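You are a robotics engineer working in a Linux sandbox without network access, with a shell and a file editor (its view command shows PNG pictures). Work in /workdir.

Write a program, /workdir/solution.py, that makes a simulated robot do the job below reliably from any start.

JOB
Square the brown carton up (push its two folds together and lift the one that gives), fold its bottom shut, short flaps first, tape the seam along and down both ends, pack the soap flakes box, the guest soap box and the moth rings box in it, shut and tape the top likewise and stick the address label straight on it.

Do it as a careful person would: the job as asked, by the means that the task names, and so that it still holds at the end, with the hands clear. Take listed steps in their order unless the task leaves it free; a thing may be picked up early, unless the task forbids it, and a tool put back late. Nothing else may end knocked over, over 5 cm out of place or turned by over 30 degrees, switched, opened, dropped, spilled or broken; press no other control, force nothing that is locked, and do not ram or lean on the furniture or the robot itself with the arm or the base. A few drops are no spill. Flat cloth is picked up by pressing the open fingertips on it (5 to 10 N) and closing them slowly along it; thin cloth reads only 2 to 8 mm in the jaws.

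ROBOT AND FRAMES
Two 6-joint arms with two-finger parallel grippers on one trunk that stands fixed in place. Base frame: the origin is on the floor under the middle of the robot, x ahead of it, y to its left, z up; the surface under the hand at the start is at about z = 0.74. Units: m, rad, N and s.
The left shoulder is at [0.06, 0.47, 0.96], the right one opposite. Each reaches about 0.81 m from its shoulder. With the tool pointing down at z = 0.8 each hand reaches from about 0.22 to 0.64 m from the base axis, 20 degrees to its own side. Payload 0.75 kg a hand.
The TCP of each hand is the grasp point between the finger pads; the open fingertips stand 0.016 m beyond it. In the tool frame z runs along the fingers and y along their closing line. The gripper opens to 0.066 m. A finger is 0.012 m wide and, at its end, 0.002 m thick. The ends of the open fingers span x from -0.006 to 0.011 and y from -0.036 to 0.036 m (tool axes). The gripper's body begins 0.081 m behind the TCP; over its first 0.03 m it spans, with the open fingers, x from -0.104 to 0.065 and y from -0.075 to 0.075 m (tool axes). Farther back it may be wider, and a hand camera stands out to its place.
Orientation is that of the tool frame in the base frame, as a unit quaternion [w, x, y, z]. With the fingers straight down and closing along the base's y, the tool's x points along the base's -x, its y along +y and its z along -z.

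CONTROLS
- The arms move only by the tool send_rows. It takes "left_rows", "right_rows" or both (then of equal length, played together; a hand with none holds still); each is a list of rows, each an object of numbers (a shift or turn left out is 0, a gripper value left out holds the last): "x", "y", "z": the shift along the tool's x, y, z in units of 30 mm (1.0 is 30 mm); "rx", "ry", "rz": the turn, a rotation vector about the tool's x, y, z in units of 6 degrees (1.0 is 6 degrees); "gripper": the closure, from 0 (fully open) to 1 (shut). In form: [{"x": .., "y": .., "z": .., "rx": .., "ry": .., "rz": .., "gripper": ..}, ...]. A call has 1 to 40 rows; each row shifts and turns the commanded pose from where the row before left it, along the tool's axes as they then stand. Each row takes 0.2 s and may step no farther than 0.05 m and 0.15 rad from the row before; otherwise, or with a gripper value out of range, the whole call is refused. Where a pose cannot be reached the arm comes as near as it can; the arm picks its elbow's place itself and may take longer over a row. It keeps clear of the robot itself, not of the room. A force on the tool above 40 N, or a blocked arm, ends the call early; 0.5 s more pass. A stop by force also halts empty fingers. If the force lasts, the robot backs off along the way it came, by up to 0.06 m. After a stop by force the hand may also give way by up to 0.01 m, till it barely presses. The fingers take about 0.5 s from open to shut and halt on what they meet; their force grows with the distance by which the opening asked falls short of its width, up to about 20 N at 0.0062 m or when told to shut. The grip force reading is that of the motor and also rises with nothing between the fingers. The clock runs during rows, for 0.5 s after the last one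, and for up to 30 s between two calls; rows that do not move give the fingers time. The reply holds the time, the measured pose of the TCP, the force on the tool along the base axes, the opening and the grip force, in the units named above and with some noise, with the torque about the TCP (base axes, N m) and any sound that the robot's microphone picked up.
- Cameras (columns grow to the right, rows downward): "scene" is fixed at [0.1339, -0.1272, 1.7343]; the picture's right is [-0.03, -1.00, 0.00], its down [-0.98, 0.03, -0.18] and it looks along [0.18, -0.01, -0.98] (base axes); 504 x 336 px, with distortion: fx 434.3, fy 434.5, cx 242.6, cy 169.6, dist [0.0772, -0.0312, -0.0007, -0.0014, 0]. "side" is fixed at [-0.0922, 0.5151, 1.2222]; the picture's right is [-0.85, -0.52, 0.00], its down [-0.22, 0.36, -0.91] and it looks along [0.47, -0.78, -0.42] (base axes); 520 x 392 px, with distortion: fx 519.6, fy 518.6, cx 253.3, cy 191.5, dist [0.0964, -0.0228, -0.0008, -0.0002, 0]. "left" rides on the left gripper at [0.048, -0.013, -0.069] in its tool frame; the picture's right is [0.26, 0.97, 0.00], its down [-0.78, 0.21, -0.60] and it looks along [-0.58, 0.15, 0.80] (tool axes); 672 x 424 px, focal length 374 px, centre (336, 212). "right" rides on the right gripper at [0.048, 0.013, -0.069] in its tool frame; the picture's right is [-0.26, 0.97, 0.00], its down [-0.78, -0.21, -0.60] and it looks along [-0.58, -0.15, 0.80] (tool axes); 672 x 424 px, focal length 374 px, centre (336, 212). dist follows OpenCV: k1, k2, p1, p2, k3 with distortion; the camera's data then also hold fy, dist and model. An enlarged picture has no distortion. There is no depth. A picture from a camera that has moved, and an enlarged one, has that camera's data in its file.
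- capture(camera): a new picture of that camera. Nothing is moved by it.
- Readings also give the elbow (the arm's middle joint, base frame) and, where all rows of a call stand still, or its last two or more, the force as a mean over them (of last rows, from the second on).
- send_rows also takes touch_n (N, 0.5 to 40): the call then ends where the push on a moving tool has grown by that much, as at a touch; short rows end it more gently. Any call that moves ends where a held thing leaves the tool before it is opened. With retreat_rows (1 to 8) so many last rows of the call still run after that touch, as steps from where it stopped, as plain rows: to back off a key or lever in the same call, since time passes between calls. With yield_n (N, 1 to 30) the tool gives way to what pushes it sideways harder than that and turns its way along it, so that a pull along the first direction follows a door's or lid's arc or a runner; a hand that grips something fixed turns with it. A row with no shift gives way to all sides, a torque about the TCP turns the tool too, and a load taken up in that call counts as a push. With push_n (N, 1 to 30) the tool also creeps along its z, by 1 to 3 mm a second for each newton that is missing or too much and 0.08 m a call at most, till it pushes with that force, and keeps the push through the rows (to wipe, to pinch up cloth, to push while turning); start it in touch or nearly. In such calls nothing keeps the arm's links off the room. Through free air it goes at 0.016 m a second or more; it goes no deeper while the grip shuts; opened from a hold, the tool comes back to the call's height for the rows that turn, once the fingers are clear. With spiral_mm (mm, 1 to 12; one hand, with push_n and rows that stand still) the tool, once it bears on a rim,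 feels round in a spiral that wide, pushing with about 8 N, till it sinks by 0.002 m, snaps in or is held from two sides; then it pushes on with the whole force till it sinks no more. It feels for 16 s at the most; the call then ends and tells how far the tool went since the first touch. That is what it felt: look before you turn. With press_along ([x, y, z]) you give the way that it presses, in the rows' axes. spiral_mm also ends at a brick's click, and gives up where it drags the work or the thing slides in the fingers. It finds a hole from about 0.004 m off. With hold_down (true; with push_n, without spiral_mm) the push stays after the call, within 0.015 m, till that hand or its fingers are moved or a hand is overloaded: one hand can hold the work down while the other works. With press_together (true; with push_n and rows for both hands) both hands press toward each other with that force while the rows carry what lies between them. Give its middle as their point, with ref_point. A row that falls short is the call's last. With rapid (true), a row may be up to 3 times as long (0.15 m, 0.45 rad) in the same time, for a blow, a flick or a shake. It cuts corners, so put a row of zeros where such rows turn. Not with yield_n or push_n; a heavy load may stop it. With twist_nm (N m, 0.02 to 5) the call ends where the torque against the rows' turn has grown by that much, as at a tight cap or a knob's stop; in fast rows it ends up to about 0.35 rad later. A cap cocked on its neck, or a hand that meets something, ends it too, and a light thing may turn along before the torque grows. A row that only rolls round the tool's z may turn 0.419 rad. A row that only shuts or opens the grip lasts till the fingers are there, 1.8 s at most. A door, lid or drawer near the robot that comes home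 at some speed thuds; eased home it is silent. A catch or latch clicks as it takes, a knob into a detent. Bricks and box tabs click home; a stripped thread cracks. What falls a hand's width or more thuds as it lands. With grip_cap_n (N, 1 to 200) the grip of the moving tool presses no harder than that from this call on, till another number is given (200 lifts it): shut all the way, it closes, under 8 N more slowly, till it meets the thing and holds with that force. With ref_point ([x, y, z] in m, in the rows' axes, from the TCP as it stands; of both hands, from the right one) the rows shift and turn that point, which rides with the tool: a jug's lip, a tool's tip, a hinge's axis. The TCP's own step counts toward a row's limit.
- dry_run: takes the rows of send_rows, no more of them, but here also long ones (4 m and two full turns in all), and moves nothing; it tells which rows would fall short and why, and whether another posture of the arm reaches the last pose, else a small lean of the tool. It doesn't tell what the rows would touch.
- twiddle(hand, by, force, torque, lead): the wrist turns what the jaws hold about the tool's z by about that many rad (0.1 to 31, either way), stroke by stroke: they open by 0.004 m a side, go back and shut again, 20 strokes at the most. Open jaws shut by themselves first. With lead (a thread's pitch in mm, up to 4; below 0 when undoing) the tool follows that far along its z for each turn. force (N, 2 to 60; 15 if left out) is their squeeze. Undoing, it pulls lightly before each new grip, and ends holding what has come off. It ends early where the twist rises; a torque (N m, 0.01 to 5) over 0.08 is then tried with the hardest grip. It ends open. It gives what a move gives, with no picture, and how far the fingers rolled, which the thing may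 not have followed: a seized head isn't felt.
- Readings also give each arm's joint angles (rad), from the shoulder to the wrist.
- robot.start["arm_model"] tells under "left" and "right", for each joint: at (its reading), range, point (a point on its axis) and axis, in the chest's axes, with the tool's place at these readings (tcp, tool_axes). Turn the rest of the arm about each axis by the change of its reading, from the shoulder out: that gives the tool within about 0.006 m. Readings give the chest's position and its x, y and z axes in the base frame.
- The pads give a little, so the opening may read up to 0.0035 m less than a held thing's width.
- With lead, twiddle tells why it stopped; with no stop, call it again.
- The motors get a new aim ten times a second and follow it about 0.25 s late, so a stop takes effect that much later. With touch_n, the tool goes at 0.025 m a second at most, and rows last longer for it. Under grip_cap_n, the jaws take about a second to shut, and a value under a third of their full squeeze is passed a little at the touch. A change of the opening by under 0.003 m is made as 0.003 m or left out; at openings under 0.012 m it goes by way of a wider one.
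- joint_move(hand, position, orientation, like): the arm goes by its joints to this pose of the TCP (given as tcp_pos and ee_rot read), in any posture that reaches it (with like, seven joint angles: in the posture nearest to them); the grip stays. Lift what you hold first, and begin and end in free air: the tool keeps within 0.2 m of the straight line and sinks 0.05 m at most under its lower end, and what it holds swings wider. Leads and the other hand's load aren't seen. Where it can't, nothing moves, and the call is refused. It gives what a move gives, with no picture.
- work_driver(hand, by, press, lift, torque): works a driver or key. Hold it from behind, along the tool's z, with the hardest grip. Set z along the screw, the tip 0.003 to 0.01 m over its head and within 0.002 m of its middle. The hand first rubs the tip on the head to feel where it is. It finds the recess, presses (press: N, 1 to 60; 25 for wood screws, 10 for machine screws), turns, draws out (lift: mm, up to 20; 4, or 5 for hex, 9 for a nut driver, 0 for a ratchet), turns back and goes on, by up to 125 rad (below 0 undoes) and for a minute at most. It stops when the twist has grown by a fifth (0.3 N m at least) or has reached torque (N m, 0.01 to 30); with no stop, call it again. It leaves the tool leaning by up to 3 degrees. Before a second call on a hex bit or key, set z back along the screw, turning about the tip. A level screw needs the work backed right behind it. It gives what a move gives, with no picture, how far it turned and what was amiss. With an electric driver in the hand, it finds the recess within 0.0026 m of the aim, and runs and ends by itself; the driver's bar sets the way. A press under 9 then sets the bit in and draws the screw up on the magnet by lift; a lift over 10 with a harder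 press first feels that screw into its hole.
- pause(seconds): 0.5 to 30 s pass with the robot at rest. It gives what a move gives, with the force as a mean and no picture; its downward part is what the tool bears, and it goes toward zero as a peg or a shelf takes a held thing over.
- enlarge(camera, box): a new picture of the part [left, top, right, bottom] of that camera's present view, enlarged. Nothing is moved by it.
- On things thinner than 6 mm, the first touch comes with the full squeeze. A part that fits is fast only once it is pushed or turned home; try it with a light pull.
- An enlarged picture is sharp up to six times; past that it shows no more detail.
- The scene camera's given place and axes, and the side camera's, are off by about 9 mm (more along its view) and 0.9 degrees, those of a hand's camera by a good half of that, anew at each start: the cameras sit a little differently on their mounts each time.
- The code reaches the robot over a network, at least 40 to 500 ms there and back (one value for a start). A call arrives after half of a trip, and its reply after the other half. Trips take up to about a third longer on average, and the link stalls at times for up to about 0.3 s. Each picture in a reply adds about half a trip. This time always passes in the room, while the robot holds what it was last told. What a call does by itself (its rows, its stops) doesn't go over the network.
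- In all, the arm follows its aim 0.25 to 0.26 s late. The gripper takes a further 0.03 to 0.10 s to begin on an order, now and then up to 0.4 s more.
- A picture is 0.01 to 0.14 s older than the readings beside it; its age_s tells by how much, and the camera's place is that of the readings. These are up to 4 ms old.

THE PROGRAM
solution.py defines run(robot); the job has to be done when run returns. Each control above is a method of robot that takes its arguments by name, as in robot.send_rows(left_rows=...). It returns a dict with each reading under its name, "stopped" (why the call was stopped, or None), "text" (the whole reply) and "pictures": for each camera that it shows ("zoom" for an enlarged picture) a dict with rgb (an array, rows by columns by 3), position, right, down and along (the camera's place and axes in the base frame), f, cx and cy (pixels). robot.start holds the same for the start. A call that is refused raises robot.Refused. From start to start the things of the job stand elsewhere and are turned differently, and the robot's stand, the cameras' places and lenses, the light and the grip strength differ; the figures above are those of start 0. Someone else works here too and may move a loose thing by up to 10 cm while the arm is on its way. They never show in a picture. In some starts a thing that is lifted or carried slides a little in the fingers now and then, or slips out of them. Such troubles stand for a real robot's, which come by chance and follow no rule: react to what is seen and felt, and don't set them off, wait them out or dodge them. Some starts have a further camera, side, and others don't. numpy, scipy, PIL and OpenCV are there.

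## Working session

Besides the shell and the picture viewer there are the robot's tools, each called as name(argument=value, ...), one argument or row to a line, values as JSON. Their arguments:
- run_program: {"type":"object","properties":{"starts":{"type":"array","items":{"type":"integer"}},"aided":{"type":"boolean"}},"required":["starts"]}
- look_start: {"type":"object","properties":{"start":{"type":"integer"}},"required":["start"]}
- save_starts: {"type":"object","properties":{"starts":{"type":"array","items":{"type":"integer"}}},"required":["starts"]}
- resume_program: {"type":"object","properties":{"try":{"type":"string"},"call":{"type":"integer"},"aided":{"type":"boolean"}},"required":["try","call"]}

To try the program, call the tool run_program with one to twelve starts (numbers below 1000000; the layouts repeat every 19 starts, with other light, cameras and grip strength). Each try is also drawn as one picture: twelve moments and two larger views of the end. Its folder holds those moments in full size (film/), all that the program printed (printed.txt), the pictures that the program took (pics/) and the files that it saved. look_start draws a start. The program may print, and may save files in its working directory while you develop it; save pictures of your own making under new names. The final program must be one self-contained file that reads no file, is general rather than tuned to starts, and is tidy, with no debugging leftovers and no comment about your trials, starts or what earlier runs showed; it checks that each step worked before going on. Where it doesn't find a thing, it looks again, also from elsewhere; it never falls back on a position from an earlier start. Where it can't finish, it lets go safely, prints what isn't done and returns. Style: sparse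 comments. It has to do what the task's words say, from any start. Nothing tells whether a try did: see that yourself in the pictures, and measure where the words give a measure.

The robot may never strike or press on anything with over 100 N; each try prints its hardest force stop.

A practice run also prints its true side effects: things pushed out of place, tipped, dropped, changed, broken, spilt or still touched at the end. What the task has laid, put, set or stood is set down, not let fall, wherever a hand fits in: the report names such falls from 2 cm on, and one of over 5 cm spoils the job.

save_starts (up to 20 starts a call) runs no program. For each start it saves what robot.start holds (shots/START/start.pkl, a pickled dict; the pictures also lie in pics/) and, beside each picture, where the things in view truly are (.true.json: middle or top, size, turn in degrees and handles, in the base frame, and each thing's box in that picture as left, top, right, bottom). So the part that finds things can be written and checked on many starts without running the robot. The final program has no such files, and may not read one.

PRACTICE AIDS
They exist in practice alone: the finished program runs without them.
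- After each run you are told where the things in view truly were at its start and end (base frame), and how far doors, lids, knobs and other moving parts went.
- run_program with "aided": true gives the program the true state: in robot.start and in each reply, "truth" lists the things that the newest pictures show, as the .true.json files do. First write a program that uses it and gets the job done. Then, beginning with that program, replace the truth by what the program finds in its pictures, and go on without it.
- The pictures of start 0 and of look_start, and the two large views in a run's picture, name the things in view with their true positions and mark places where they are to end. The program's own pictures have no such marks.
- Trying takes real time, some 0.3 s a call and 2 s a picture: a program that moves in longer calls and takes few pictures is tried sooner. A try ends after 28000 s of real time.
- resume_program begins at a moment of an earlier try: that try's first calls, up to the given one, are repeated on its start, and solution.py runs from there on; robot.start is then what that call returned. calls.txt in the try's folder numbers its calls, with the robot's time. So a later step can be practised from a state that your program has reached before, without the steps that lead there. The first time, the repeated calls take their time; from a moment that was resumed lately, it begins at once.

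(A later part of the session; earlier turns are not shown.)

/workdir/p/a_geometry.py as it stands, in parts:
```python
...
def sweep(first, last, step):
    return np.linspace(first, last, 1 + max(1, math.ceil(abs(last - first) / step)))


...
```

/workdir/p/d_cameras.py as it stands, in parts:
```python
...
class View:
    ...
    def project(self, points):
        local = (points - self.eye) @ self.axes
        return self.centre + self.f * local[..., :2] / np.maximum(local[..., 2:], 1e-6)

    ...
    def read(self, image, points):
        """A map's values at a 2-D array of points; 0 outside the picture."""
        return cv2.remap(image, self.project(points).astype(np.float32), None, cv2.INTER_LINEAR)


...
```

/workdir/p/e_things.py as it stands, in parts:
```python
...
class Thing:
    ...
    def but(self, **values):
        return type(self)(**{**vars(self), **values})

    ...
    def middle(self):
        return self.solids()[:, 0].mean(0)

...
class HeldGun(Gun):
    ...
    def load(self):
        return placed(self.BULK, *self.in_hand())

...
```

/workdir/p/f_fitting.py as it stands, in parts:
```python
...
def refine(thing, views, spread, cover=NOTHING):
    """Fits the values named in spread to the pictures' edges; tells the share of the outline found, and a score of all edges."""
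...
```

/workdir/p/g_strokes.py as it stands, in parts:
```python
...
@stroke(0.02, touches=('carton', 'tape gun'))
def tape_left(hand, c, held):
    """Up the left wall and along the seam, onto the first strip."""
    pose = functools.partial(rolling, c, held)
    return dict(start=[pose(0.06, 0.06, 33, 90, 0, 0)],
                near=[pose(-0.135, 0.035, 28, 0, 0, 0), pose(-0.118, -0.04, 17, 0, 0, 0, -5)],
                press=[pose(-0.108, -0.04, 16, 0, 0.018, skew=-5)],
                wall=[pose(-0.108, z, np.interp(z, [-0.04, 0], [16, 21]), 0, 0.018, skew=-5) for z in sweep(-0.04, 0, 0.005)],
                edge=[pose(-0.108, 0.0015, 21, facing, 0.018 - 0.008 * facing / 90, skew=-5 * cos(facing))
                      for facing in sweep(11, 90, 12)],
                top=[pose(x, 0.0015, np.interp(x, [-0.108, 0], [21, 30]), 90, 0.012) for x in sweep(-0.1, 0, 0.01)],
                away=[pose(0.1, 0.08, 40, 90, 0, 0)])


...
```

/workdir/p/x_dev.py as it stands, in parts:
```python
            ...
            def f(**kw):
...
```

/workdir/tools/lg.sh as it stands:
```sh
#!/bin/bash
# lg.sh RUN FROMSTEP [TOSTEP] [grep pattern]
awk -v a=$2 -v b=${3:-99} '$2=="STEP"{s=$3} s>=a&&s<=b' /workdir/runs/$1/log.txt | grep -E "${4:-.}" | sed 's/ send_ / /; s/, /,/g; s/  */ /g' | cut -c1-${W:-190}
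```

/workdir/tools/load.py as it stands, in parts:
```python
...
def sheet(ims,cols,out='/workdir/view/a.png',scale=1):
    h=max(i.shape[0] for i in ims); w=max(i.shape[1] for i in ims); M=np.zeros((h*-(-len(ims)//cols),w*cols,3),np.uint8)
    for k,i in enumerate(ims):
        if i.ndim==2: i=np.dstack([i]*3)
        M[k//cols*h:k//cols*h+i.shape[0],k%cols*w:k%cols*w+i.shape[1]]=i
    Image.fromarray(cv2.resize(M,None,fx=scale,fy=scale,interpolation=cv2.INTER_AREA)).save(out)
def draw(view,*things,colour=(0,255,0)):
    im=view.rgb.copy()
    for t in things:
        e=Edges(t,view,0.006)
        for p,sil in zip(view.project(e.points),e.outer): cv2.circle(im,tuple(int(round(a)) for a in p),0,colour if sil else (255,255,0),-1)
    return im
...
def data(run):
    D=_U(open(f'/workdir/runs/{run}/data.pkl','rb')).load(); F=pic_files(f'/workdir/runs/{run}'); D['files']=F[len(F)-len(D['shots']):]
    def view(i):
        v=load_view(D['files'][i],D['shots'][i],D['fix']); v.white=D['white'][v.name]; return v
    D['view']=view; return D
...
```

View /workdir/view/a.png

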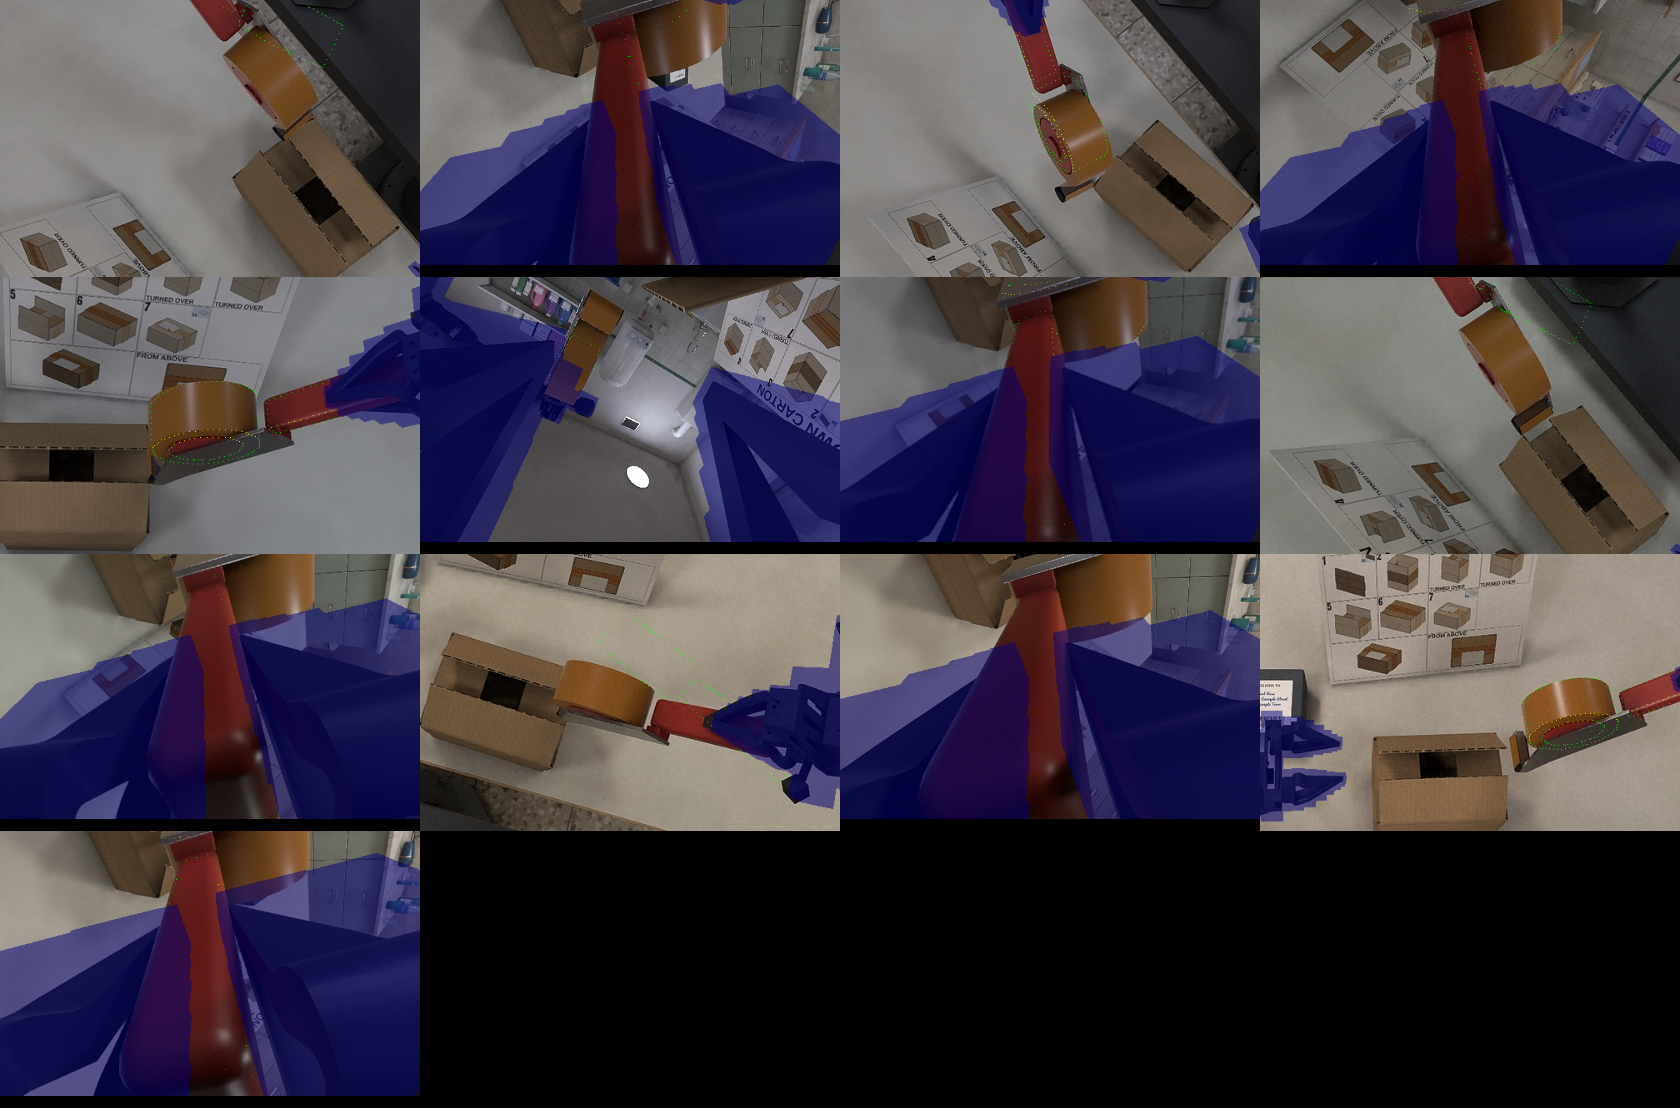

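```bash
cd /workdir && cat > /tmp/g.py <<'E'
exec(open('/workdir/tools/load.py').read())
import re
for run in sys.argv[1:]:
    D=data(run)
    L={int(m[1]):float(m[2]) for m in re.finditer(r'GUN#(\d+).*\), (\S+)\)',open(f'/workdir/runs/{run}/log.txt').read())}
    for k,tr in L.items():
        n,tag,b,a,fit,T,sh=D['looks'][k]
        out=[]
        for use in (('scene',),('scene','right','left')):
            V=[v for v in map(D['view'],sh) if v.name in use]
            F=[refine(a.but(x=b.x,z=b.z,swing=s,give=-3),V,a.doubts) for s in sweep(-32,32,4)]
            F.sort(key=lambda f:-f.share); f=F[0]; r=[g for g in F if abs(g.thing.swing-f.thing.swing)>3][0]
            out.append(f'{f.thing.swing:5.1f} x{f.thing.x*1000:4.1f} z{f.thing.z*1000:4.1f} g{f.thing.give:4.1f} sh {f.share:.2f} 2nd {r.share:.2f}')
        print(run[4:],k,tr,'|',' | '.join(out))
E
(OMP_NUM_THREADS=1 python /tmp/g.py 076_start0 076_start9 076_start12 > /tmp/o1 &  OMP_NUM_THREADS=1 python /tmp/g.py 076_start1 076_start14 > /tmp/o2; wait; cat /tmp/o1 /tmp/o2 | tail -40)
```

```text
start0 30 -1.6 |  -0.6 x-0.2 z15.0 g-1.2 sh 0.50 2nd 0.16 |  -1.1 x 0.1 z14.6 g-0.5 sh 0.51 2nd 0.30
start0 34 -1.0 |  -1.2 x-0.4 z14.7 g-4.3 sh 0.60 2nd 0.32 |  -1.0 x-0.1 z15.1 g-4.6 sh 0.51 2nd 0.22
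start0 37 0.1 |   0.1 x-0.7 z20.0 g-1.2 sh 0.59 2nd 0.42 |   0.1 x-0.6 z19.6 g-1.0 sh 0.54 2nd 0.45
start0 67 -1.2 |  -1.6 x 0.2 z10.7 g-2.1 sh 0.24 2nd 0.14 |  -1.0 x 0.9 z16.6 g-1.1 sh 0.52 2nd 0.16
start0 71 -1.9 |  -2.1 x 0.6 z15.2 g-4.6 sh 0.47 2nd 0.25 |  -1.7 x 1.0 z16.8 g-5.4 sh 0.43 2nd 0.18
start0 74 -1.3 |  -0.8 x 1.5 z22.4 g-1.8 sh 0.53 2nd 0.30 |  -1.0 x 1.6 z21.9 g-1.3 sh 0.48 2nd 0.28
start9 31 1.0 |   1.1 x 0.5 z15.3 g-2.2 sh 0.49 2nd 0.04 |   1.3 x 0.7 z14.8 g-1.4 sh 0.49 2nd 0.16
start9 32 2.5 |   2.1 x 0.7 z15.5 g-2.3 sh 0.58 2nd 0.10 |   1.9 x 0.5 z15.2 g-1.5 sh 0.52 2nd 0.30
start12 28 4.9 |   0.5 x 0.2 z 6.8 g-2.9 sh 0.19 2nd 0.12 |   1.2 x 0.7 z 6.8 g-1.1 sh 0.23 2nd 0.19
start12 29 4.8 |   1.0 x 0.4 z 4.9 g-3.2 sh 0.17 2nd 0.12 |   0.2 x 0.2 z 3.4 g-1.8 sh 0.22 2nd 0.20
start1 33 -5.4 |  -6.6 x 0.9 z 7.7 g-2.1 sh 0.31 2nd 0.03 |  -6.6 x 0.8 z 7.5 g-2.1 sh 0.30 2nd 0.08
start1 34 -4.8 |  -6.3 x 1.0 z 6.9 g-2.4 sh 0.31 2nd 0.03 |  -6.3 x 0.9 z 6.6 g-2.2 sh 0.32 2nd 0.08
start1 39 -6.1 |  -8.7 x 1.2 z 6.6 g-3.1 sh 0.17 2nd 0.14 |  -9.9 x 0.8 z11.0 g-2.6 sh 0.23 2nd 0.17
start1 40 -4.9 |  -5.3 x 1.2 z 5.2 g-2.6 sh 0.31 2nd 0.06 |  -5.7 x 1.0 z 7.1 g-2.6 sh 0.30 2nd 0.09
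start1 45 -6.7 |  -7.9 x 1.5 z 6.0 g-2.9 sh 0.16 2nd 0.16 | -10.6 x-0.3 z 9.2 g-3.3 sh 0.22 2nd 0.21
start1 51 -3.6 |  -4.7 x 0.7 z 7.4 g-2.5 sh 0.26 2nd 0.07 |  -4.9 x 0.4 z 7.7 g-2.3 sh 0.27 2nd 0.14
start1 52 -3.8 |  -4.9 x 0.6 z 6.2 g-2.9 sh 0.26 2nd 0.02 |  -4.6 x 0.5 z 6.4 g-2.7 sh 0.26 2nd 0.11
start1 57 -3.8 | -17.4 x-0.4 z 5.6 g-3.1 sh 0.14 2nd 0.12 |  -6.9 x 0.9 z11.4 g-2.7 sh 0.26 2nd 0.18
start1 61 -4.1 |  -8.5 x 0.8 z 8.9 g-2.7 sh 0.21 2nd 0.20 |  -4.7 x 1.6 z12.4 g-3.8 sh 0.24 2nd 0.17
start1 62 -2.1 |  -3.6 x 0.4 z12.9 g-3.2 sh 0.26 2nd 0.06 |  -3.4 x 0.5 z14.4 g-3.0 sh 0.23 2nd 0.06
start14 26 -1.4 |  -0.6 x 0.3 z13.8 g-1.2 sh 0.57 2nd 0.27 |  -0.5 x 0.6 z14.0 g-1.3 sh 0.55 2nd 0.43
start14 30 0.1 |  -0.6 x 0.6 z14.7 g-4.2 sh 0.62 2nd 0.32 |  -0.4 x 0.6 z14.9 g-4.6 sh 0.56 2nd 0.32
start14 33 -0.1 |   0.7 x 0.8 z20.3 g-1.3 sh 0.60 2nd 0.33 |   1.1 x 1.1 z20.5 g-1.5 sh 0.58 2nd 0.33
start14 76 -3.2 |  -1.6 x-0.9 z14.0 g-1.3 sh 0.61 2nd 0.39 |  -1.8 x-0.9 z14.4 g-1.3 sh 0.58 2nd 0.30
start14 80 -1.8 |  -1.8 x-0.8 z15.1 g-4.0 sh 0.57 2nd 0.33 |  -1.6 x-1.0 z15.6 g-4.7 sh 0.56 2nd 0.25
start14 83 -1.1 |  -0.0 x-1.3 z20.9 g-1.8 sh 0.62 2nd 0.43 |  -0.2 x-1.3 z21.2 g-1.7 sh 0.60 2nd 0.45
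```

```bash
cd /workdir && W=200 tools/lg.sh 076_start9 5 5 | sed -n '14,60p'
```

```text
343 to take_gun R[0,0,-3] w65.5
343 READY take_gun right {} 15
346 LOOK#29 tape gun 389,-623,20.0 -> 388,-624,20.3 share 0.77 sr | T [0.469,-0.571,0.769] 21.0 t0
347 take_gun.near R[0,0,3] w65.5
350 LOOK#30 tape gun 388,-624,20.3 -> 388,-624,20.2 share 0.74 sr | T [0.469,-0.571,0.769] 21.0 t0
351 take_gun.around R[1,0,4] w65.5
352 take_gun.around R[0,0,6] w21.8
353 take_gun.lift R[-6,1,-3] w21.8
354 take_gun.hang R[8,-3,0] w21.8
355 to show_gun R[2,0,-8] w21.8
355 READY show_gun right {} 15
359 GUN#31 0.1,0.0,7.7 swing -32.5 give -4.9 share 0.02 | T (array([-1., 2.,15.]),1.0)
360 to align_gun R[-1,1,-2] w21.8
360 READY align_gun right {} 15
361 align_gun.tilt R[8,-4,0] w21.8
362 to show_gun R[3,-2,-6] w21.8
362 READY show_gun right {} 15
366 GUN#32 0.7,0.0,15.0 swing 2.1 give -1.6 share 0.51 | T (array([-1., 2.,14.]),2.5)
367 to hold_end L[-4,6,-2] w65.9
367 READY hold_end left {'sign': 1} 15
371 LOOK#33 carton 356,-146,-91.2 w89 n51 r83 f43 l88 -> 356,-145,-91.1 w89 n51 r82 f42 l86 share 0.93 slr | T [0.28,-0.141,0.864] -91.0 t90 w90/90 F51 R87 B42 L87
372 hold_end.near L[1,-2,4] w65.9
373 hold_end.press L[1,0,12] w65.1
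377 LOOK#34 carton 356,-145,-91.1 w89 n89 r90 f89 l90 -> 355,-145,-91.5 w90 n87 r89 f86 l90 share 0.95 slr | T [0.279,-0.141,0.864] -91.0 t90 w90/? F87 R90 B86 L90
378 to tape_right R[-6,2,-11] w21.8
378 READY tape_right right {} 13
379 tape_right.near R[8,1,2] w22.6
380 tape_right.press R[0,-2,7] w22.6 heard: rip
381 tape_right.top R[0,1,2] w22.9 heard: rip,rip,rip,rip
382 tape_right.edge R[0,-1,1] w0.0 heard: snap
382 STOP send_rows stopped in row 20 (right hand): the held thing left the tool; the commanded pose is now the measured one []
382 NOTE tape_right.edge a hand was stopped; trying again
383 recover joint R[0,1,-2] w0.0
384 recover L[0,0,-3] w65.9 R[1,0,-5] w0.0
385 recover L[4,1,4] w65.9
386 recover R[1,-1,-2] w0.0
394 recover L[2,1,0] w65.9
395 recover R[3,-2,-1] w0.0
402 recover L[1,0,3] w65.9
405 recover L[8,-2,-3] w65.9
408 recover L[4,-2,-1] w65.9
411 recover L[0,0,-4] w65.9
412 recover R[2,1,4] w0.0
415 recover R[1,2,-4] w0.0
418 recover R[0,1,2] w0.0
421 recover R[2,0,-3] w0.0
428 recover L[5,-1,1] w65.9
```

```bash
cd /workdir && cat > /tmp/g.py <<'E'
exec(open('/workdir/tools/load.py').read())
ims=[]
for run,k,sw in (('076_start12',28,1),('076_start1',33,-6),('076_start9',32,2),('076_start14',26,0)):
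    D=data(run)
    n,tag,b,a,fit,T,sh=D['looks'][k]
    v=D['view'](sh[0]); t=refine(a.but(x=b.x,z=b.z,swing=sw,give=-3),[v],a.doubts).thing
    im=draw(v,t); c=v.project(t.middle()[None])[0].astype(int); x=max(0,min(c[0]-150,504-300)); y=max(0,min(c[1]-110,332-220))
    ims.append(cv2.resize(im[y:y+220,x:x+300],None,fx=2.2,fy=2.2,interpolation=cv2.INTER_CUBIC))
    print(run,{k:v for k,v in T['red tape gun'].items() if k in('size','centre','handles','tilt','yaw')})
sheet(ims,2)
E
OMP_NUM_THREADS=1 python /tmp/g.py | tail -20
```

```text
076_start12 {'centre': [0.358, -0.3, 1.154], 'size': [0.307, 0.125, 0.058], 'yaw': 82.0, 'tilt': 87, 'handles': [[0.348, -0.376, 1.21]]}
076_start1 {'centre': [0.34, -0.301, 1.154], 'size': [0.307, 0.125, 0.058], 'yaw': 97.0, 'tilt': 95, 'handles': [[0.347, -0.378, 1.21]]}
076_start9 {'centre': [0.358, -0.302, 1.156], 'size': [0.307, 0.125, 0.058], 'yaw': 87.0, 'tilt': 89, 'handles': [[0.353, -0.378, 1.213]]}
076_start14 {'centre': [0.353, -0.308, 1.156], 'size': [0.307, 0.125, 0.058], 'yaw': 91.0, 'tilt': 91, 'handles': [[0.354, -0.384, 1.213]]}
```

View /workdir/view/a.png

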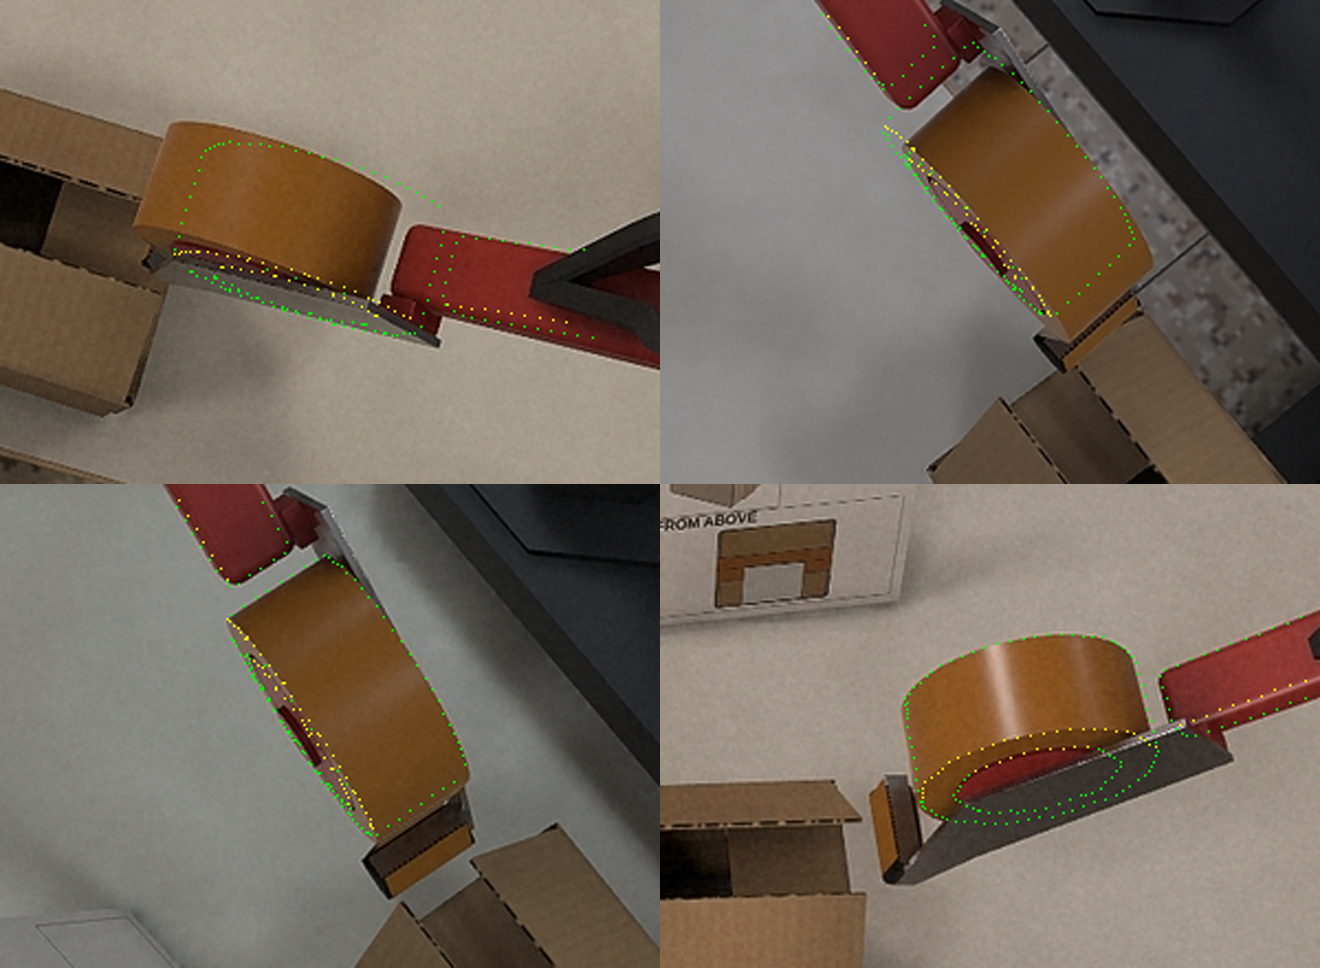

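View /workdir/runs/076_start9/film.png

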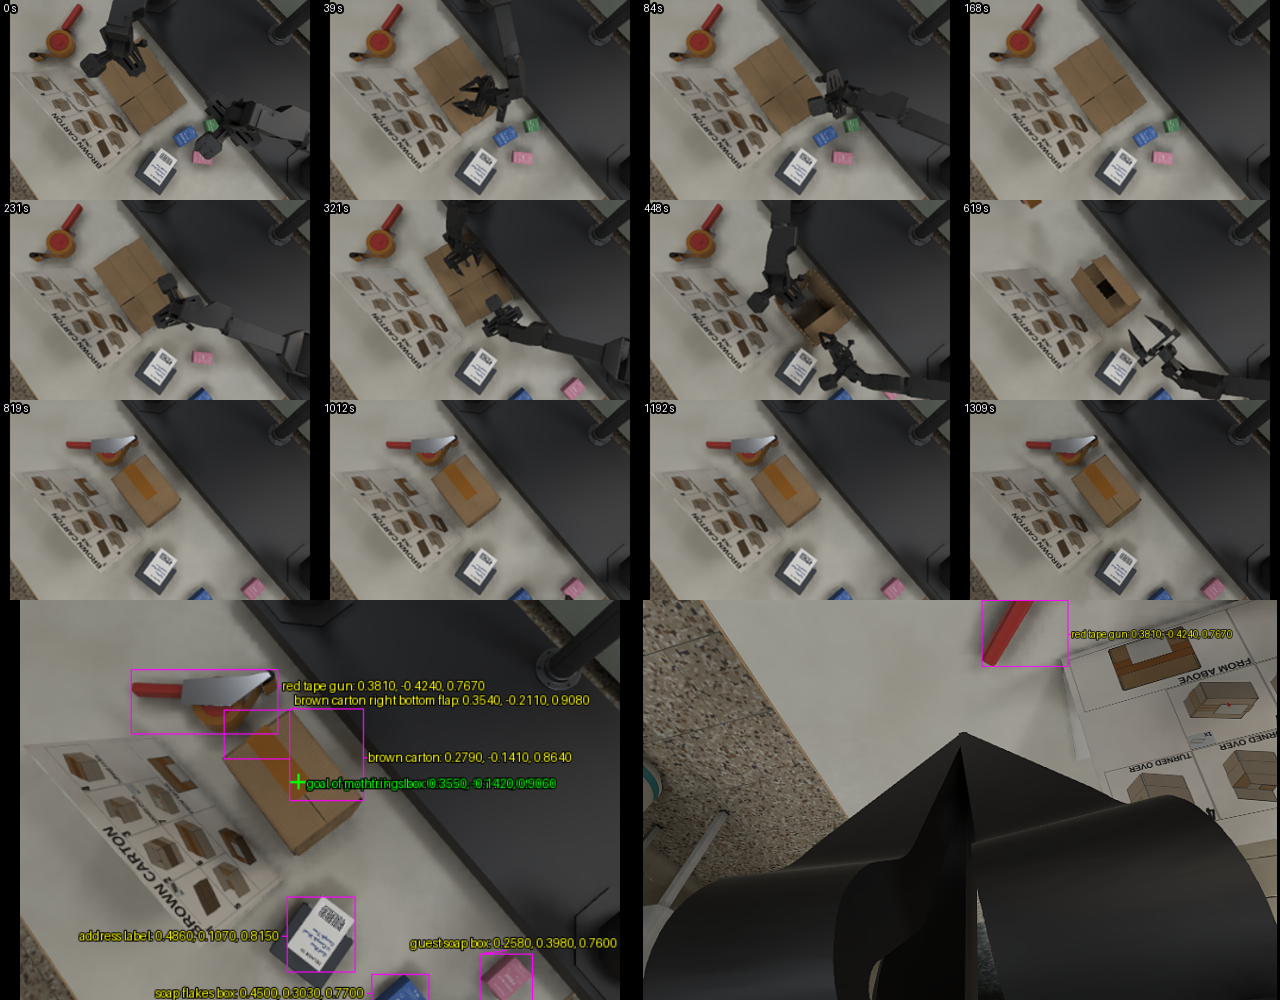

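```bash
cd /workdir && for r in 076_start0 076_start14 076_start9 074_start9; do echo $r; grep -E "tape_(right|left)" runs/$r/log.txt | grep -v "READY\|NOTE" | sed 's/ send_ / /; s/, /,/g; s/  */ /g; s/tape_right/TR/; s/tape_left/TL/; s/heard: //; s/rip,/r/g' | head -26 | cut -d' ' -f2- | tr '\n' ';' | cut -c1-1300; echo; done; sed -n 1,400p runs/076_start9/calls.txt | grep -E "^ *(37[89]|38[0-3])\b" | cut -c1-300; ls runs/076_start9 runs/076_start9/film
```

```text
076_start0
to TR R[2,0,-7] w21.8;TR.near R[7,1,0] w21.8;TR.press R[1,-2,7] w22.6 rip;TR.top R[-2,-1,3] w22.8 rrrrip;TR.edge R[-2,2,-2] w23.0;TR.edge R[5,-6,-8] w23.0;TR.edge R[6,-5,-7] w23.0;TR.edge R[4,-6,-8] w23.0;TR.edge R[6,-6,-7] w23.0;TR.edge R[5,-12,-6] w23.0 rip;TR.edge R[4,-17,-6] w23.2;TR.edge R[2,-15,1] w23.2 rip;TR.away R[-3,1,-10] w23.0 snap;to TL R[-7,-2,-12] w22.8;TL.near R[-9,-11,-13] w21.8;TL.press R[-7,-4,-14] w23.8 rip;TL.wall R[8,15,2] w24.0 rip;TL.edge R[-8,-6,-11] w23.0 rip;TL.top R[6,5,7] w23.0 rrrip;TL.away R[-7,1,-11] w21.8 snap;to TR R[6,-1,0] w21.8;TR.near R[0,-1,-1] w21.8;TR.press R[-4,-3,5] w23.0 rip;TR.top R[0,1,6] w23.0 rrrrip;TR.edge R[-4,4,0] w23.0;TR.edge R[4,-4,-8] w23.0;

076_start14
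to TR R[3,0,-7] w21.8;TR.near R[7,1,0] w21.8;TR.press R[2,-1,8] w22.8 rip;TR.top R[-1,2,3] w22.8 rrrrip;TR.edge R[-3,2,-2] w22.8;TR.edge R[5,-5,-8] w22.8;TR.edge R[4,-6,-8] w22.8;TR.edge R[5,-5,-8] w22.8;TR.edge R[5,-13,-7] w23.1 rip;TR.edge R[4,-16,-8] w23.1;TR.edge R[2,-11,0] w23.1 rip;TR.away R[-3,1,-9] w23.1 snap;to TL R[-5,-2,-9] w22.8;TL.near R[-6,-8,-10] w21.8;TL.press R[2,7,-2] w23.1 rip;TL.wall R[7,15,-1] w23.5 rip;TL.edge R[-7,-6,-9] w22.8;TL.top R[6,5,9] w23.1 rrrrip;TL.away R[-7,2,-10] w21.8 snap;to TR R[6,-1,-3] w21.8;TR.near R[0,0,0] w21.8;TR.press R[0,-2,5] w22.8 rip;TR.top R[0,2,5] w22.8 rrrrip;TR.edge R[-4,4,0] w22.8;TR.edge R[4,-4,-8] w22.8;TR.edge R[4,-5,-9] w22.8;

076_start9
to TR R[-6,2,-11] w21.8;TR.near R[8,1,2] w22.6;TR.press R[0,-2,7] w22.6 rip;TR.top R[0,1,2] w22.9 rrrrip;TR.edge R[0,-1,1] w0.0 snap;

074_start9
to TR R[0,0,-9] w21.8;TR.near R[8,0,1] w21.8;TR.press R[2,-2,10] w22.9;TR.top R[0,1,4] w22.9;TR.edge R[-1,1,0] w22.9;TR.edge R[4,-11,-8] w22.9;TR.edge R[4,-14,-8] w22.9;TR.edge R[4,-16,-7] w22.9;TR.edge R[4,-18,-6] w23.3;TR.edge R[4,-19,-7] w24.1;TR.edge R[4,-19,-6] w24.8;TR.edge R[5,-19,-6] w25.5;TR.edge R[3,-18,-6] w26.6;TR.edge R[4,-18,-6] w27.4;TR.edge R[4,-18,-6] w28.9;TR.edge R[0,-13,0] w28.9;TR.away R[-4,1,-10] w22.9;FAILED to TL Traceback (most recent call last):;File "solution.py",line 2082,in TL;

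378 640.8 s send_rows
379 643.6 s send_rows
380 646.0 s send_rows
381 652.4 s send_rows
382 657.4 s send_rows
383 658.2 s joint_move
runs/076_start9:
calls.txt
data.pkl
film
film.png
log.txt
pics
printed.txt
solution.py
state0.pkl
state1.pkl
state2.pkl
state3.pkl
state4.pkl
state5.pkl

runs/076_start9/film:
00_0s.png
01_39s.png
02_84s.png
03_168s.png
04_231s.png
05_321s.png
06_448s.png
07_619s.png
08_819s.png
09_1012s.png
10_1192s.png
11_1309s.png
```

```bash
cd /workdir && W=420 tools/lg.sh 076_start12 1 5 'moth|RECOV|NOTE|SEEK|READY park' | head -30; echo; W=200 tools/lg.sh 076_start14 8 11 'moth|NOTE|hold_long|SEEK|STOP' | grep -v RECOV| head -40
```

```text
87 READY park_box left {'tilt': 0,'side': -45} 15
109 READY park_box left {'tilt': 0,'side': 45} 15
112 LOOK#3 moth rings box 315,150,-5.8 -> 322,151,-6.6 share 0.65 sl | T [0.322,0.153,0.771] -96.0 t0
116 LOOK#4 moth rings box 322,151,-6.6 -> 314,153,-4.8 share 0.70 sl | T [0.322,0.153,0.771] -96.0 t0
129 LOOK#5 moth rings box 353,442,-90.0 -> 355,443,-90.6 share 0.77 sl | T [0.362,0.444,0.771] 179.0 t0
131 READY park_box left {'tilt': 0,'side': -45} 7
340 NOTE to tape_right no room for the right hand to work; trying again
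351 SEEK carton 358,-123,-93.4 w88 n89 r90 f87 l90 | T [0.284,-0.12,0.864] -93.0 t90 w?/89 F? R87 B? L?
367 SEEK moth rings box 370,445,-16.9 (np.float64(0.048),np.float64(0.062),0.048) | T [0.362,0.444,0.771] 179.0 t0
372 READY park_box left {'tilt': 15,'side': 45} 14
375 LOOK#33 moth rings box 370,445,-16.9 -> 352,445,-8.8 share 0.50 sl | T [0.362,0.444,0.771] 179.0 t0
379 LOOK#34 moth rings box 352,445,-8.8 -> 321,498,1.8 share 0.69 sl | T [0.33,0.49,0.771] 179.0 t0
379 NOTE park_box.near the moth rings box has moved; trying again
435 SEEK moth rings box 321,498,1.8 (np.float64(0.048),np.float64(0.062),0.048) | T [0.33,0.49,0.771] 179.0 t0
435 NOTE recover the moth rings box is lost; trying again
491 SEEK moth rings box 321,498,1.8 (np.float64(0.048),np.float64(0.062),0.048) | T [0.33,0.49,0.771] 179.0 t0
491 NOTE recover the moth rings box is lost; trying again
550 SEEK moth rings box 321,498,1.8 (np.float64(0.048),np.float64(0.062),0.048) | T [0.33,0.49,0.771] 179.0 t0
550 NOTE recover the moth rings box is lost

493 STEP 10 pack the moth rings box clock 900 real 989
501 LOOK#51 moth rings box 479,344,-89.5 -> 519,390,-87.5 share 0.87 sl | T [0.515,0.395,0.771] -177.0 t0
501 NOTE to pack_box the moth rings box has moved; trying again
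525 LOOK#53 moth rings box 518,390,-87.8 -> 519,390,-87.3 share 0.90 sl | T [0.515,0.395,0.771] -177.0 t0
529 LOOK#54 moth rings box 519,390,-87.3 -> 519,390,-87.5 share 0.90 sl | T [0.515,0.395,0.771] -177.0 t0
542 LOOK#55 moth rings box 476,293,-45.0 -> 475,289,-45.5 share 0.91 sl | T [0.473,0.294,0.771] 135.0 t0
551 LOOK#57 moth rings box 475,289,-45.5 -> 476,290,-45.5 share 0.90 slr | T [0.473,0.294,0.771] 135.0 t0
556 LOOK#58 moth rings box 476,290,-45.5 -> 476,290,-45.6 share 0.89 slr | T [0.473,0.294,0.771] 135.0 t0
569 LOOK#59 moth rings box 391,36,-89.7 -> 390,34,-88.8 share 0.53 sr | T [0.39,0.038,0.778] 92.0 t0
610 to hold_long L[4,-1,-4] w65.6
611 to hold_long L[1,0,-5] w65.6
611 READY hold_long left {'sign': 1} 15
615 NOTE hold_long.near the left hand cannot reach where it has to go; trying again
663 to hold_long L[4,-2,-4] w65.6
664 to hold_long L[3,-4,-1] w65.6
664 READY hold_long left {'sign': 1} 15
669 hold_long.near L[-4,7,0] w65.6
670 hold_long.fold L[-1,-1,10] w65.6
680 hold_long.away L[5,-7,-1] w65.6 R[7,6,0] w0.0
```

View /workdir/runs/076_start12/film.png

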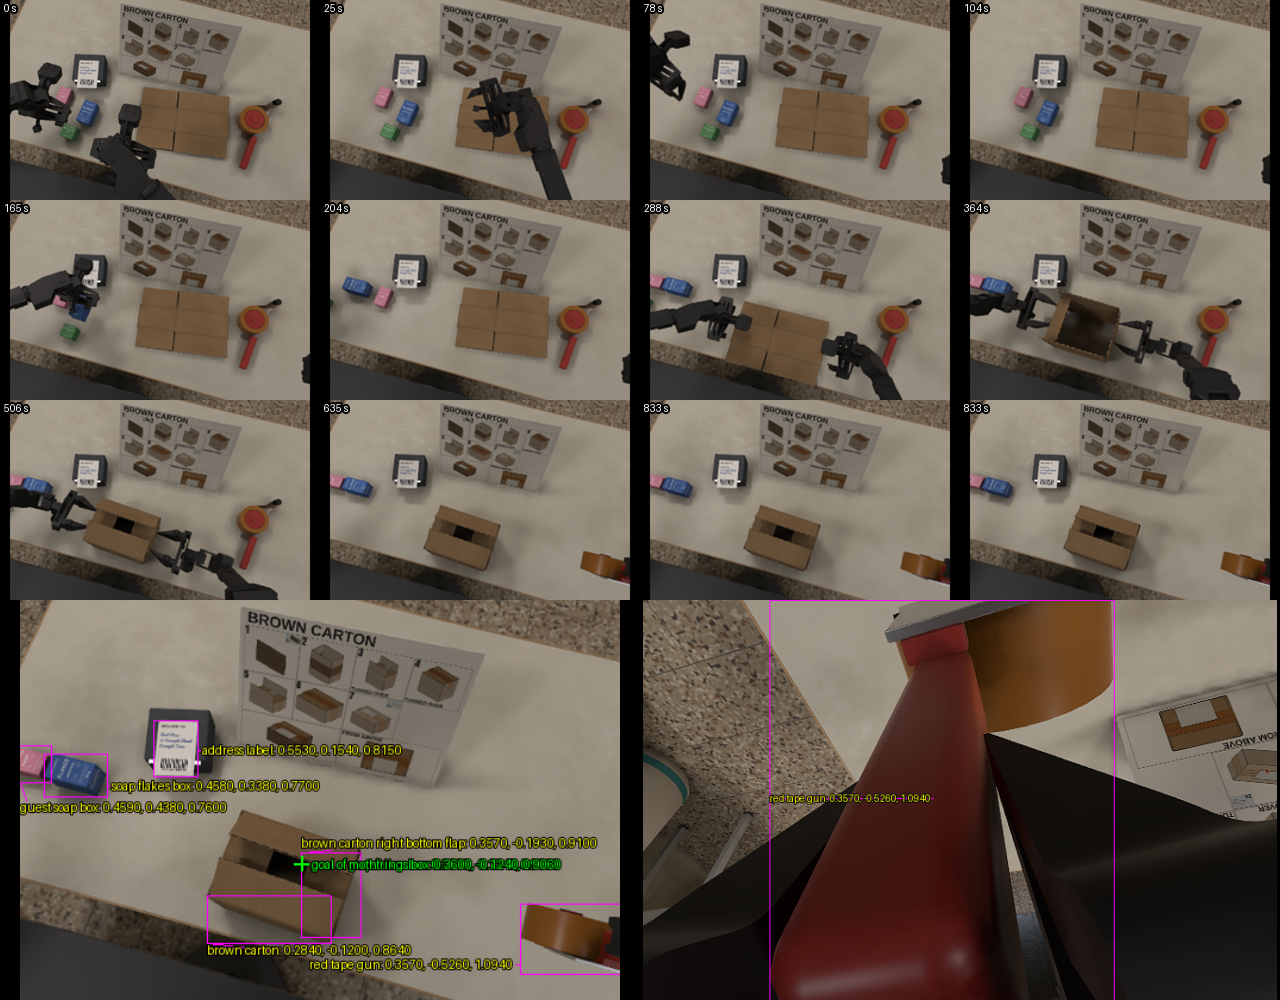

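```bash
cd /workdir && W=170 tools/lg.sh 076_start3 2 2 | head -42 | grep -v recover; echo; W=170 tools/lg.sh 076_start5 2 2 'LOOK|READY|NOTE|slide.(clamp|go)' | head -24;  echo; W=170 tools/lg.sh 076_start7 2 2 | grep -v recover | head -36
```

```text
151 STEP 2 square the carton up clock 264 real 277
152 to slide L[0,0,-4] w65.8
153 to slide L[-2,3,3] w65.8
154 to slide R[2,0,4] w66.0
154 READY slide left {'lean': 25} 15 slide right {'lean': 25} 15
158 LOOK#9 carton 314,-57,-81.0 w2 n0 r0 f0 l0 -> 315,-57,-81.1 w2 n0 r0 f0 l0 share 0.93 slr | T [0.313,-0.057,0.742] -81.0 t0 w2/2 F0 R-0 B? L0
159 slide.near L[-4,5,3] w65.8 R[-1,0,4] w66.0
160 slide.down L[-3,4,3] w65.8 R[-3,-1,4] w66.0
161 slide.clamp L[-4,10,7] w65.8 R[-2,-5,4] w66.0
162 slide.go L[-7,6,8] w66.0 R[6,-3,-4] w66.0
163 slide.free L[4,-6,-2] w65.8 R[4,2,-5] w66.0
164 slide.away L[2,-1,-4] w65.8 R[0,0,-6] w66.0
168 LOOK#10 carton 336,-30,-90.0 w2 n0 r0 f0 l0 -> 328,-32,-89.8 w2 n0 r0 f0 l0 share 0.98 slr | T [0.327,-0.032,0.742] -90.0 t0 w2/2 F0 R-0 B? L0
169 to stop_fold L[-4,6,1] w65.8
170 to stop_fold R[1,-1,-4] w66.0
170 READY stop_fold left {} 11 lift_fold right {'lean': 18} 15
174 LOOK#11 carton 328,-32,-89.8 w2 n0 r0 f0 l0 -> 328,-32,-89.8 w2 n0 r0 f0 l0 share 0.96 slr | T [0.327,-0.032,0.742] -90.0 t0 w2/2 F0 R-0 B? L0
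175 stop_fold.near L[1,1,3] w65.8 R[0,0,3] w66.0
176 stop_fold.down L[-4,9,6] w66.0 R[-1,-1,3] w66.0
177 stop_fold.squeeze L[-9,21,12] w65.8 R[-5,-18,3] w66.0
178 stop_fold.squeeze L[-4,19,14] w65.8 R[5,-16,-7] w66.0
179 stop_fold.squeeze L[0,18,16] w65.8 R[3,-18,-5] w66.0
180 stop_fold.squeeze L[5,14,12] w65.8 R[4,-27,-2] w66.0
181 stop_fold.upright L[0,-3,0] w65.5 R[2,3,6] w66.0
181 STOP send_rows stopped in row 13 (right hand): the force on the tool passed its limit at 40 N (the readings are from after the stop); the commanded pose is now the me
181 NOTE stop_fold.upright a hand was stopped; trying again
196 SEEK carton 342,37,-94.0 w31 n0 r0 f0 l0 | T [0.342,0.036,0.742] -94.0 t0 w?/? F? R? B? L?
210 to watch L[1,0,3] w65.8
211 to watch R[0,0,3] w66.0
211 READY watch left {'side': 0,'steep': 48,'flip': 1} 15 watch right {'side': 0,'steep': 48,'flip': 1} 15
215 LOOK#12 carton 342,37,-94.0 w31 n0 r0 f0 l0 -> 342,36,-94.0 w32 n0 r0 f0 l0 share 0.97 slr | T [0.342,0.036,0.742] -94.0 t0 w31/31 F? R1 B0 L0
215 RECOVERED cart 342,36,-94.0 w32 n0 r0 f0 l0 T [0.342,0.036,0.742] -94.0 t0 w31/31 F? R1 B0 L0; labe 472,242,-115.8 T [0.496,0.229,0.777] -116.0 t0; tape 349,-422,-20.
215 READY stop_fold left {} -15 lift_fold right {'lean': 30} 0
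215 NOTE to stop_fold no room for the left hand to work; trying again

154 READY slide left {'lean': 12} 8 slide right {'lean': 25} 15
158 LOOK#9 carton 288,-75,-76.7 w2 n0 r0 f0 l0 -> 289,-77,-76.9 w2 n0 r0 f0 l0 share 0.77 slr | T [0.295,-0.076,0.742] -76.0 t0 w2/2 F0 R-0 B0 L0
161 slide.clamp L[-4,9,2] w66.0 R[2,0,1] w66.0
162 slide.go L[3,-4,-2] w66.0 R[6,2,-6] w66.0
168 LOOK#10 carton 326,-30,-90.0 w2 n0 r0 f0 l0 -> 307,-32,-90.8 w2 n0 r0 f0 l0 share 0.90 slr | T [0.313,-0.03,0.742] -90.0 t0 w2/2 F0 R-0 B0 L0
170 READY slide left {'lean': 25} 15 slide right {'lean': 25} 15
174 LOOK#11 carton 307,-32,-90.8 w2 n0 r0 f0 l0 -> 308,-32,-90.9 w2 n0 r0 f0 l0 share 0.96 slr | T [0.313,-0.03,0.742] -90.0 t0 w2/2 F0 R-0 B0 L0
177 slide.clamp L[-5,4,2] w66.0 R[-4,-2,4] w66.0
178 slide.go L[-5,4,4] w66.0 R[-5,-1,3] w66.0
184 LOOK#12 carton 326,-30,-90.0 w2 n0 r0 f0 l0 -> 304,-30,-88.9 w2 n0 r0 f0 l0 share 0.93 slr | T [0.31,-0.029,0.742] -88.0 t0 w2/2 F0 R-0 B0 L0
186 READY slide left {'lean': 25} 15 slide right {'lean': 25} 15
190 LOOK#13 carton 304,-30,-88.9 w2 n0 r0 f0 l0 -> 304,-30,-88.9 w2 n0 r0 f0 l0 share 0.91 slr | T [0.31,-0.029,0.742] -88.0 t0 w2/2 F0 R-0 B0 L0
193 slide.clamp L[-4,5,2] w66.0 R[-5,-2,4] w66.0
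194 slide.go L[-5,5,4] w66.0 R[-5,-1,3] w66.0
200 LOOK#14 carton 326,-30,-90.0 w2 n0 r0 f0 l0 -> 305,-30,-89.0 w2 n0 r0 f0 l0 share 0.92 slr | T [0.31,-0.028,0.742] -88.0 t0 w2/2 F? R-0 B0 L0
202 READY slide left {'lean': 25} 15 slide right {'lean': 25} 15
206 LOOK#15 carton 305,-30,-89.0 w2 n0 r0 f0 l0 -> 305,-30,-89.0 w2 n0 r0 f0 l0 share 0.93 slr | T [0.31,-0.028,0.742] -88.0 t0 w2/2 F0 R-0 B0 L0
209 slide.clamp L[-5,6,2] w66.0 R[-5,-2,4] w66.0
210 slide.go L[-6,5,3] w66.0 R[-4,-3,3] w66.0
216 LOOK#16 carton 326,-30,-90.0 w2 n0 r0 f0 l0 -> 305,-30,-89.1 w2 n0 r0 f0 l0 share 0.91 slr | T [0.31,-0.028,0.742] -88.0 t0 w2/2 F0 R-0 B0 L0
218 READY slide left {'lean': 25} 15 slide right {'lean': 25} 15
222 LOOK#17 carton 305,-30,-89.1 w2 n0 r0 f0 l0 -> 305,-30,-89.1 w2 n0 r0 f0 l0 share 0.92 slr | T [0.31,-0.028,0.742] -88.0 t0 w2/2 F0 R-0 B? L0
225 slide.clamp L[-2,4,3] w66.0 R[-4,-3,5] w66.0
226 slide.go L[-6,6,2] w66.0 R[-5,-1,2] w66.0

151 STEP 2 square the carton up clock 255 real 259
152 to drag R[2,0,3] w66.0
152 READY drag right {'lean': 25,'sign': 1} 15
155 LOOK#9 carton 425,-254,-97.1 w2 n0 r0 f0 l0 -> 424,-254,-97.2 w2 n0 r0 f0 l0 share 0.88 sr | T [0.422,-0.251,0.742] -97.0 t0 w2/2 F0 R-0 B0 L0
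156 drag.near R[3,1,3] w66.0
157 drag.press R[-3,-4,17] w66.0
158 drag.go R[-5,-9,12] w65.8
159 drag.away R[-1,-1,-6] w66.0
162 LOOK#10 carton 350,-49,-97.1 w2 n0 r0 f0 l0 -> 384,-90,-117.8 w2 n0 r0 f0 l0 share 0.85 sr | T [0.382,-0.087,0.742] -118.0 t0 w2/2 F0 R-0 B0 L0
163 to drag R[-6,-6,1] w66.0
163 READY drag right {'lean': 0,'sign': -1} 14
166 LOOK#11 carton 384,-90,-117.8 w2 n0 r0 f0 l0 -> 387,-89,-117.7 w2 n0 r0 f0 l0 share 0.81 sr | T [0.382,-0.087,0.742] -118.0 t0 w2/2 F0 R-0 B0 L0
167 drag.near R[2,2,3] w66.0
168 drag.press R[-3,-4,17] w66.0
169 drag.go R[-5,-12,12] w65.5
170 drag.away R[0,0,-5] w66.0
173 LOOK#12 carton 374,-49,-117.8 w2 n0 r0 f0 l0 -> 386,-62,-128.5 w2 n0 r0 f0 l0 share 0.81 sr | T [0.381,-0.061,0.742] -129.0 t0 w2/2 F0 R-0 B0 L0
174 to drag R[6,8,-3] w66.0
174 READY drag right {'lean': 0,'sign': -1} 14
177 LOOK#13 carton 386,-62,-128.5 w2 n0 r0 f0 l0 -> 386,-63,-128.7 w2 n0 r0 f0 l0 share 0.81 sr | T [0.381,-0.061,0.742] -129.0 t0 w2/2 F0 R-0 B0 L0
178 drag.near R[1,2,3] w66.0
179 drag.press R[1,0,20] w65.8
180 drag.go R[-9,-12,8] w66.0
181 drag.away R[-3,-1,-4] w66.0
184 LOOK#14 carton 417,13,-128.5 w2 n0 r0 f0 l0 -> 406,-26,-150.3 w2 n0 r0 f0 l0 share 0.80 sr | T [0.401,-0.026,0.742] -150.0 t0 w2/2 F0 R-0 B0 L0
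185 to drag R[6,8,-2] w66.0
185 READY drag right {'lean': 0,'sign': 1} 14
188 LOOK#15 carton 406,-26,-150.3 w2 n0 r0 f0 l0 -> 405,-27,-150.4 w2 n0 r0 f0 l0 share 0.65 sr | T - w2/2 F0 R-0 B0 L0
189 drag.near R[1,1,4] w66.0
190 drag.press R[-2,-3,15] w66.0
191 drag.go R[7,8,4] w65.8
192 drag.away R[0,-1,-4] w66.0
195 LOOK#16 carton 346,-33,-150.3 w2 n0 r0 f0 l0 -> 349,-27,-146.8 w2 n0 r0 f0 l0 share 0.62 sr | T - w2/2 F0 R-0 B0 L0
195 READY slide left {'lean': 25} -19 slide right {'lean': 12} -35
195 NOTE to slide no room for the left hand to work; trying again
212 to watch L[4,2,2] w66.0
```

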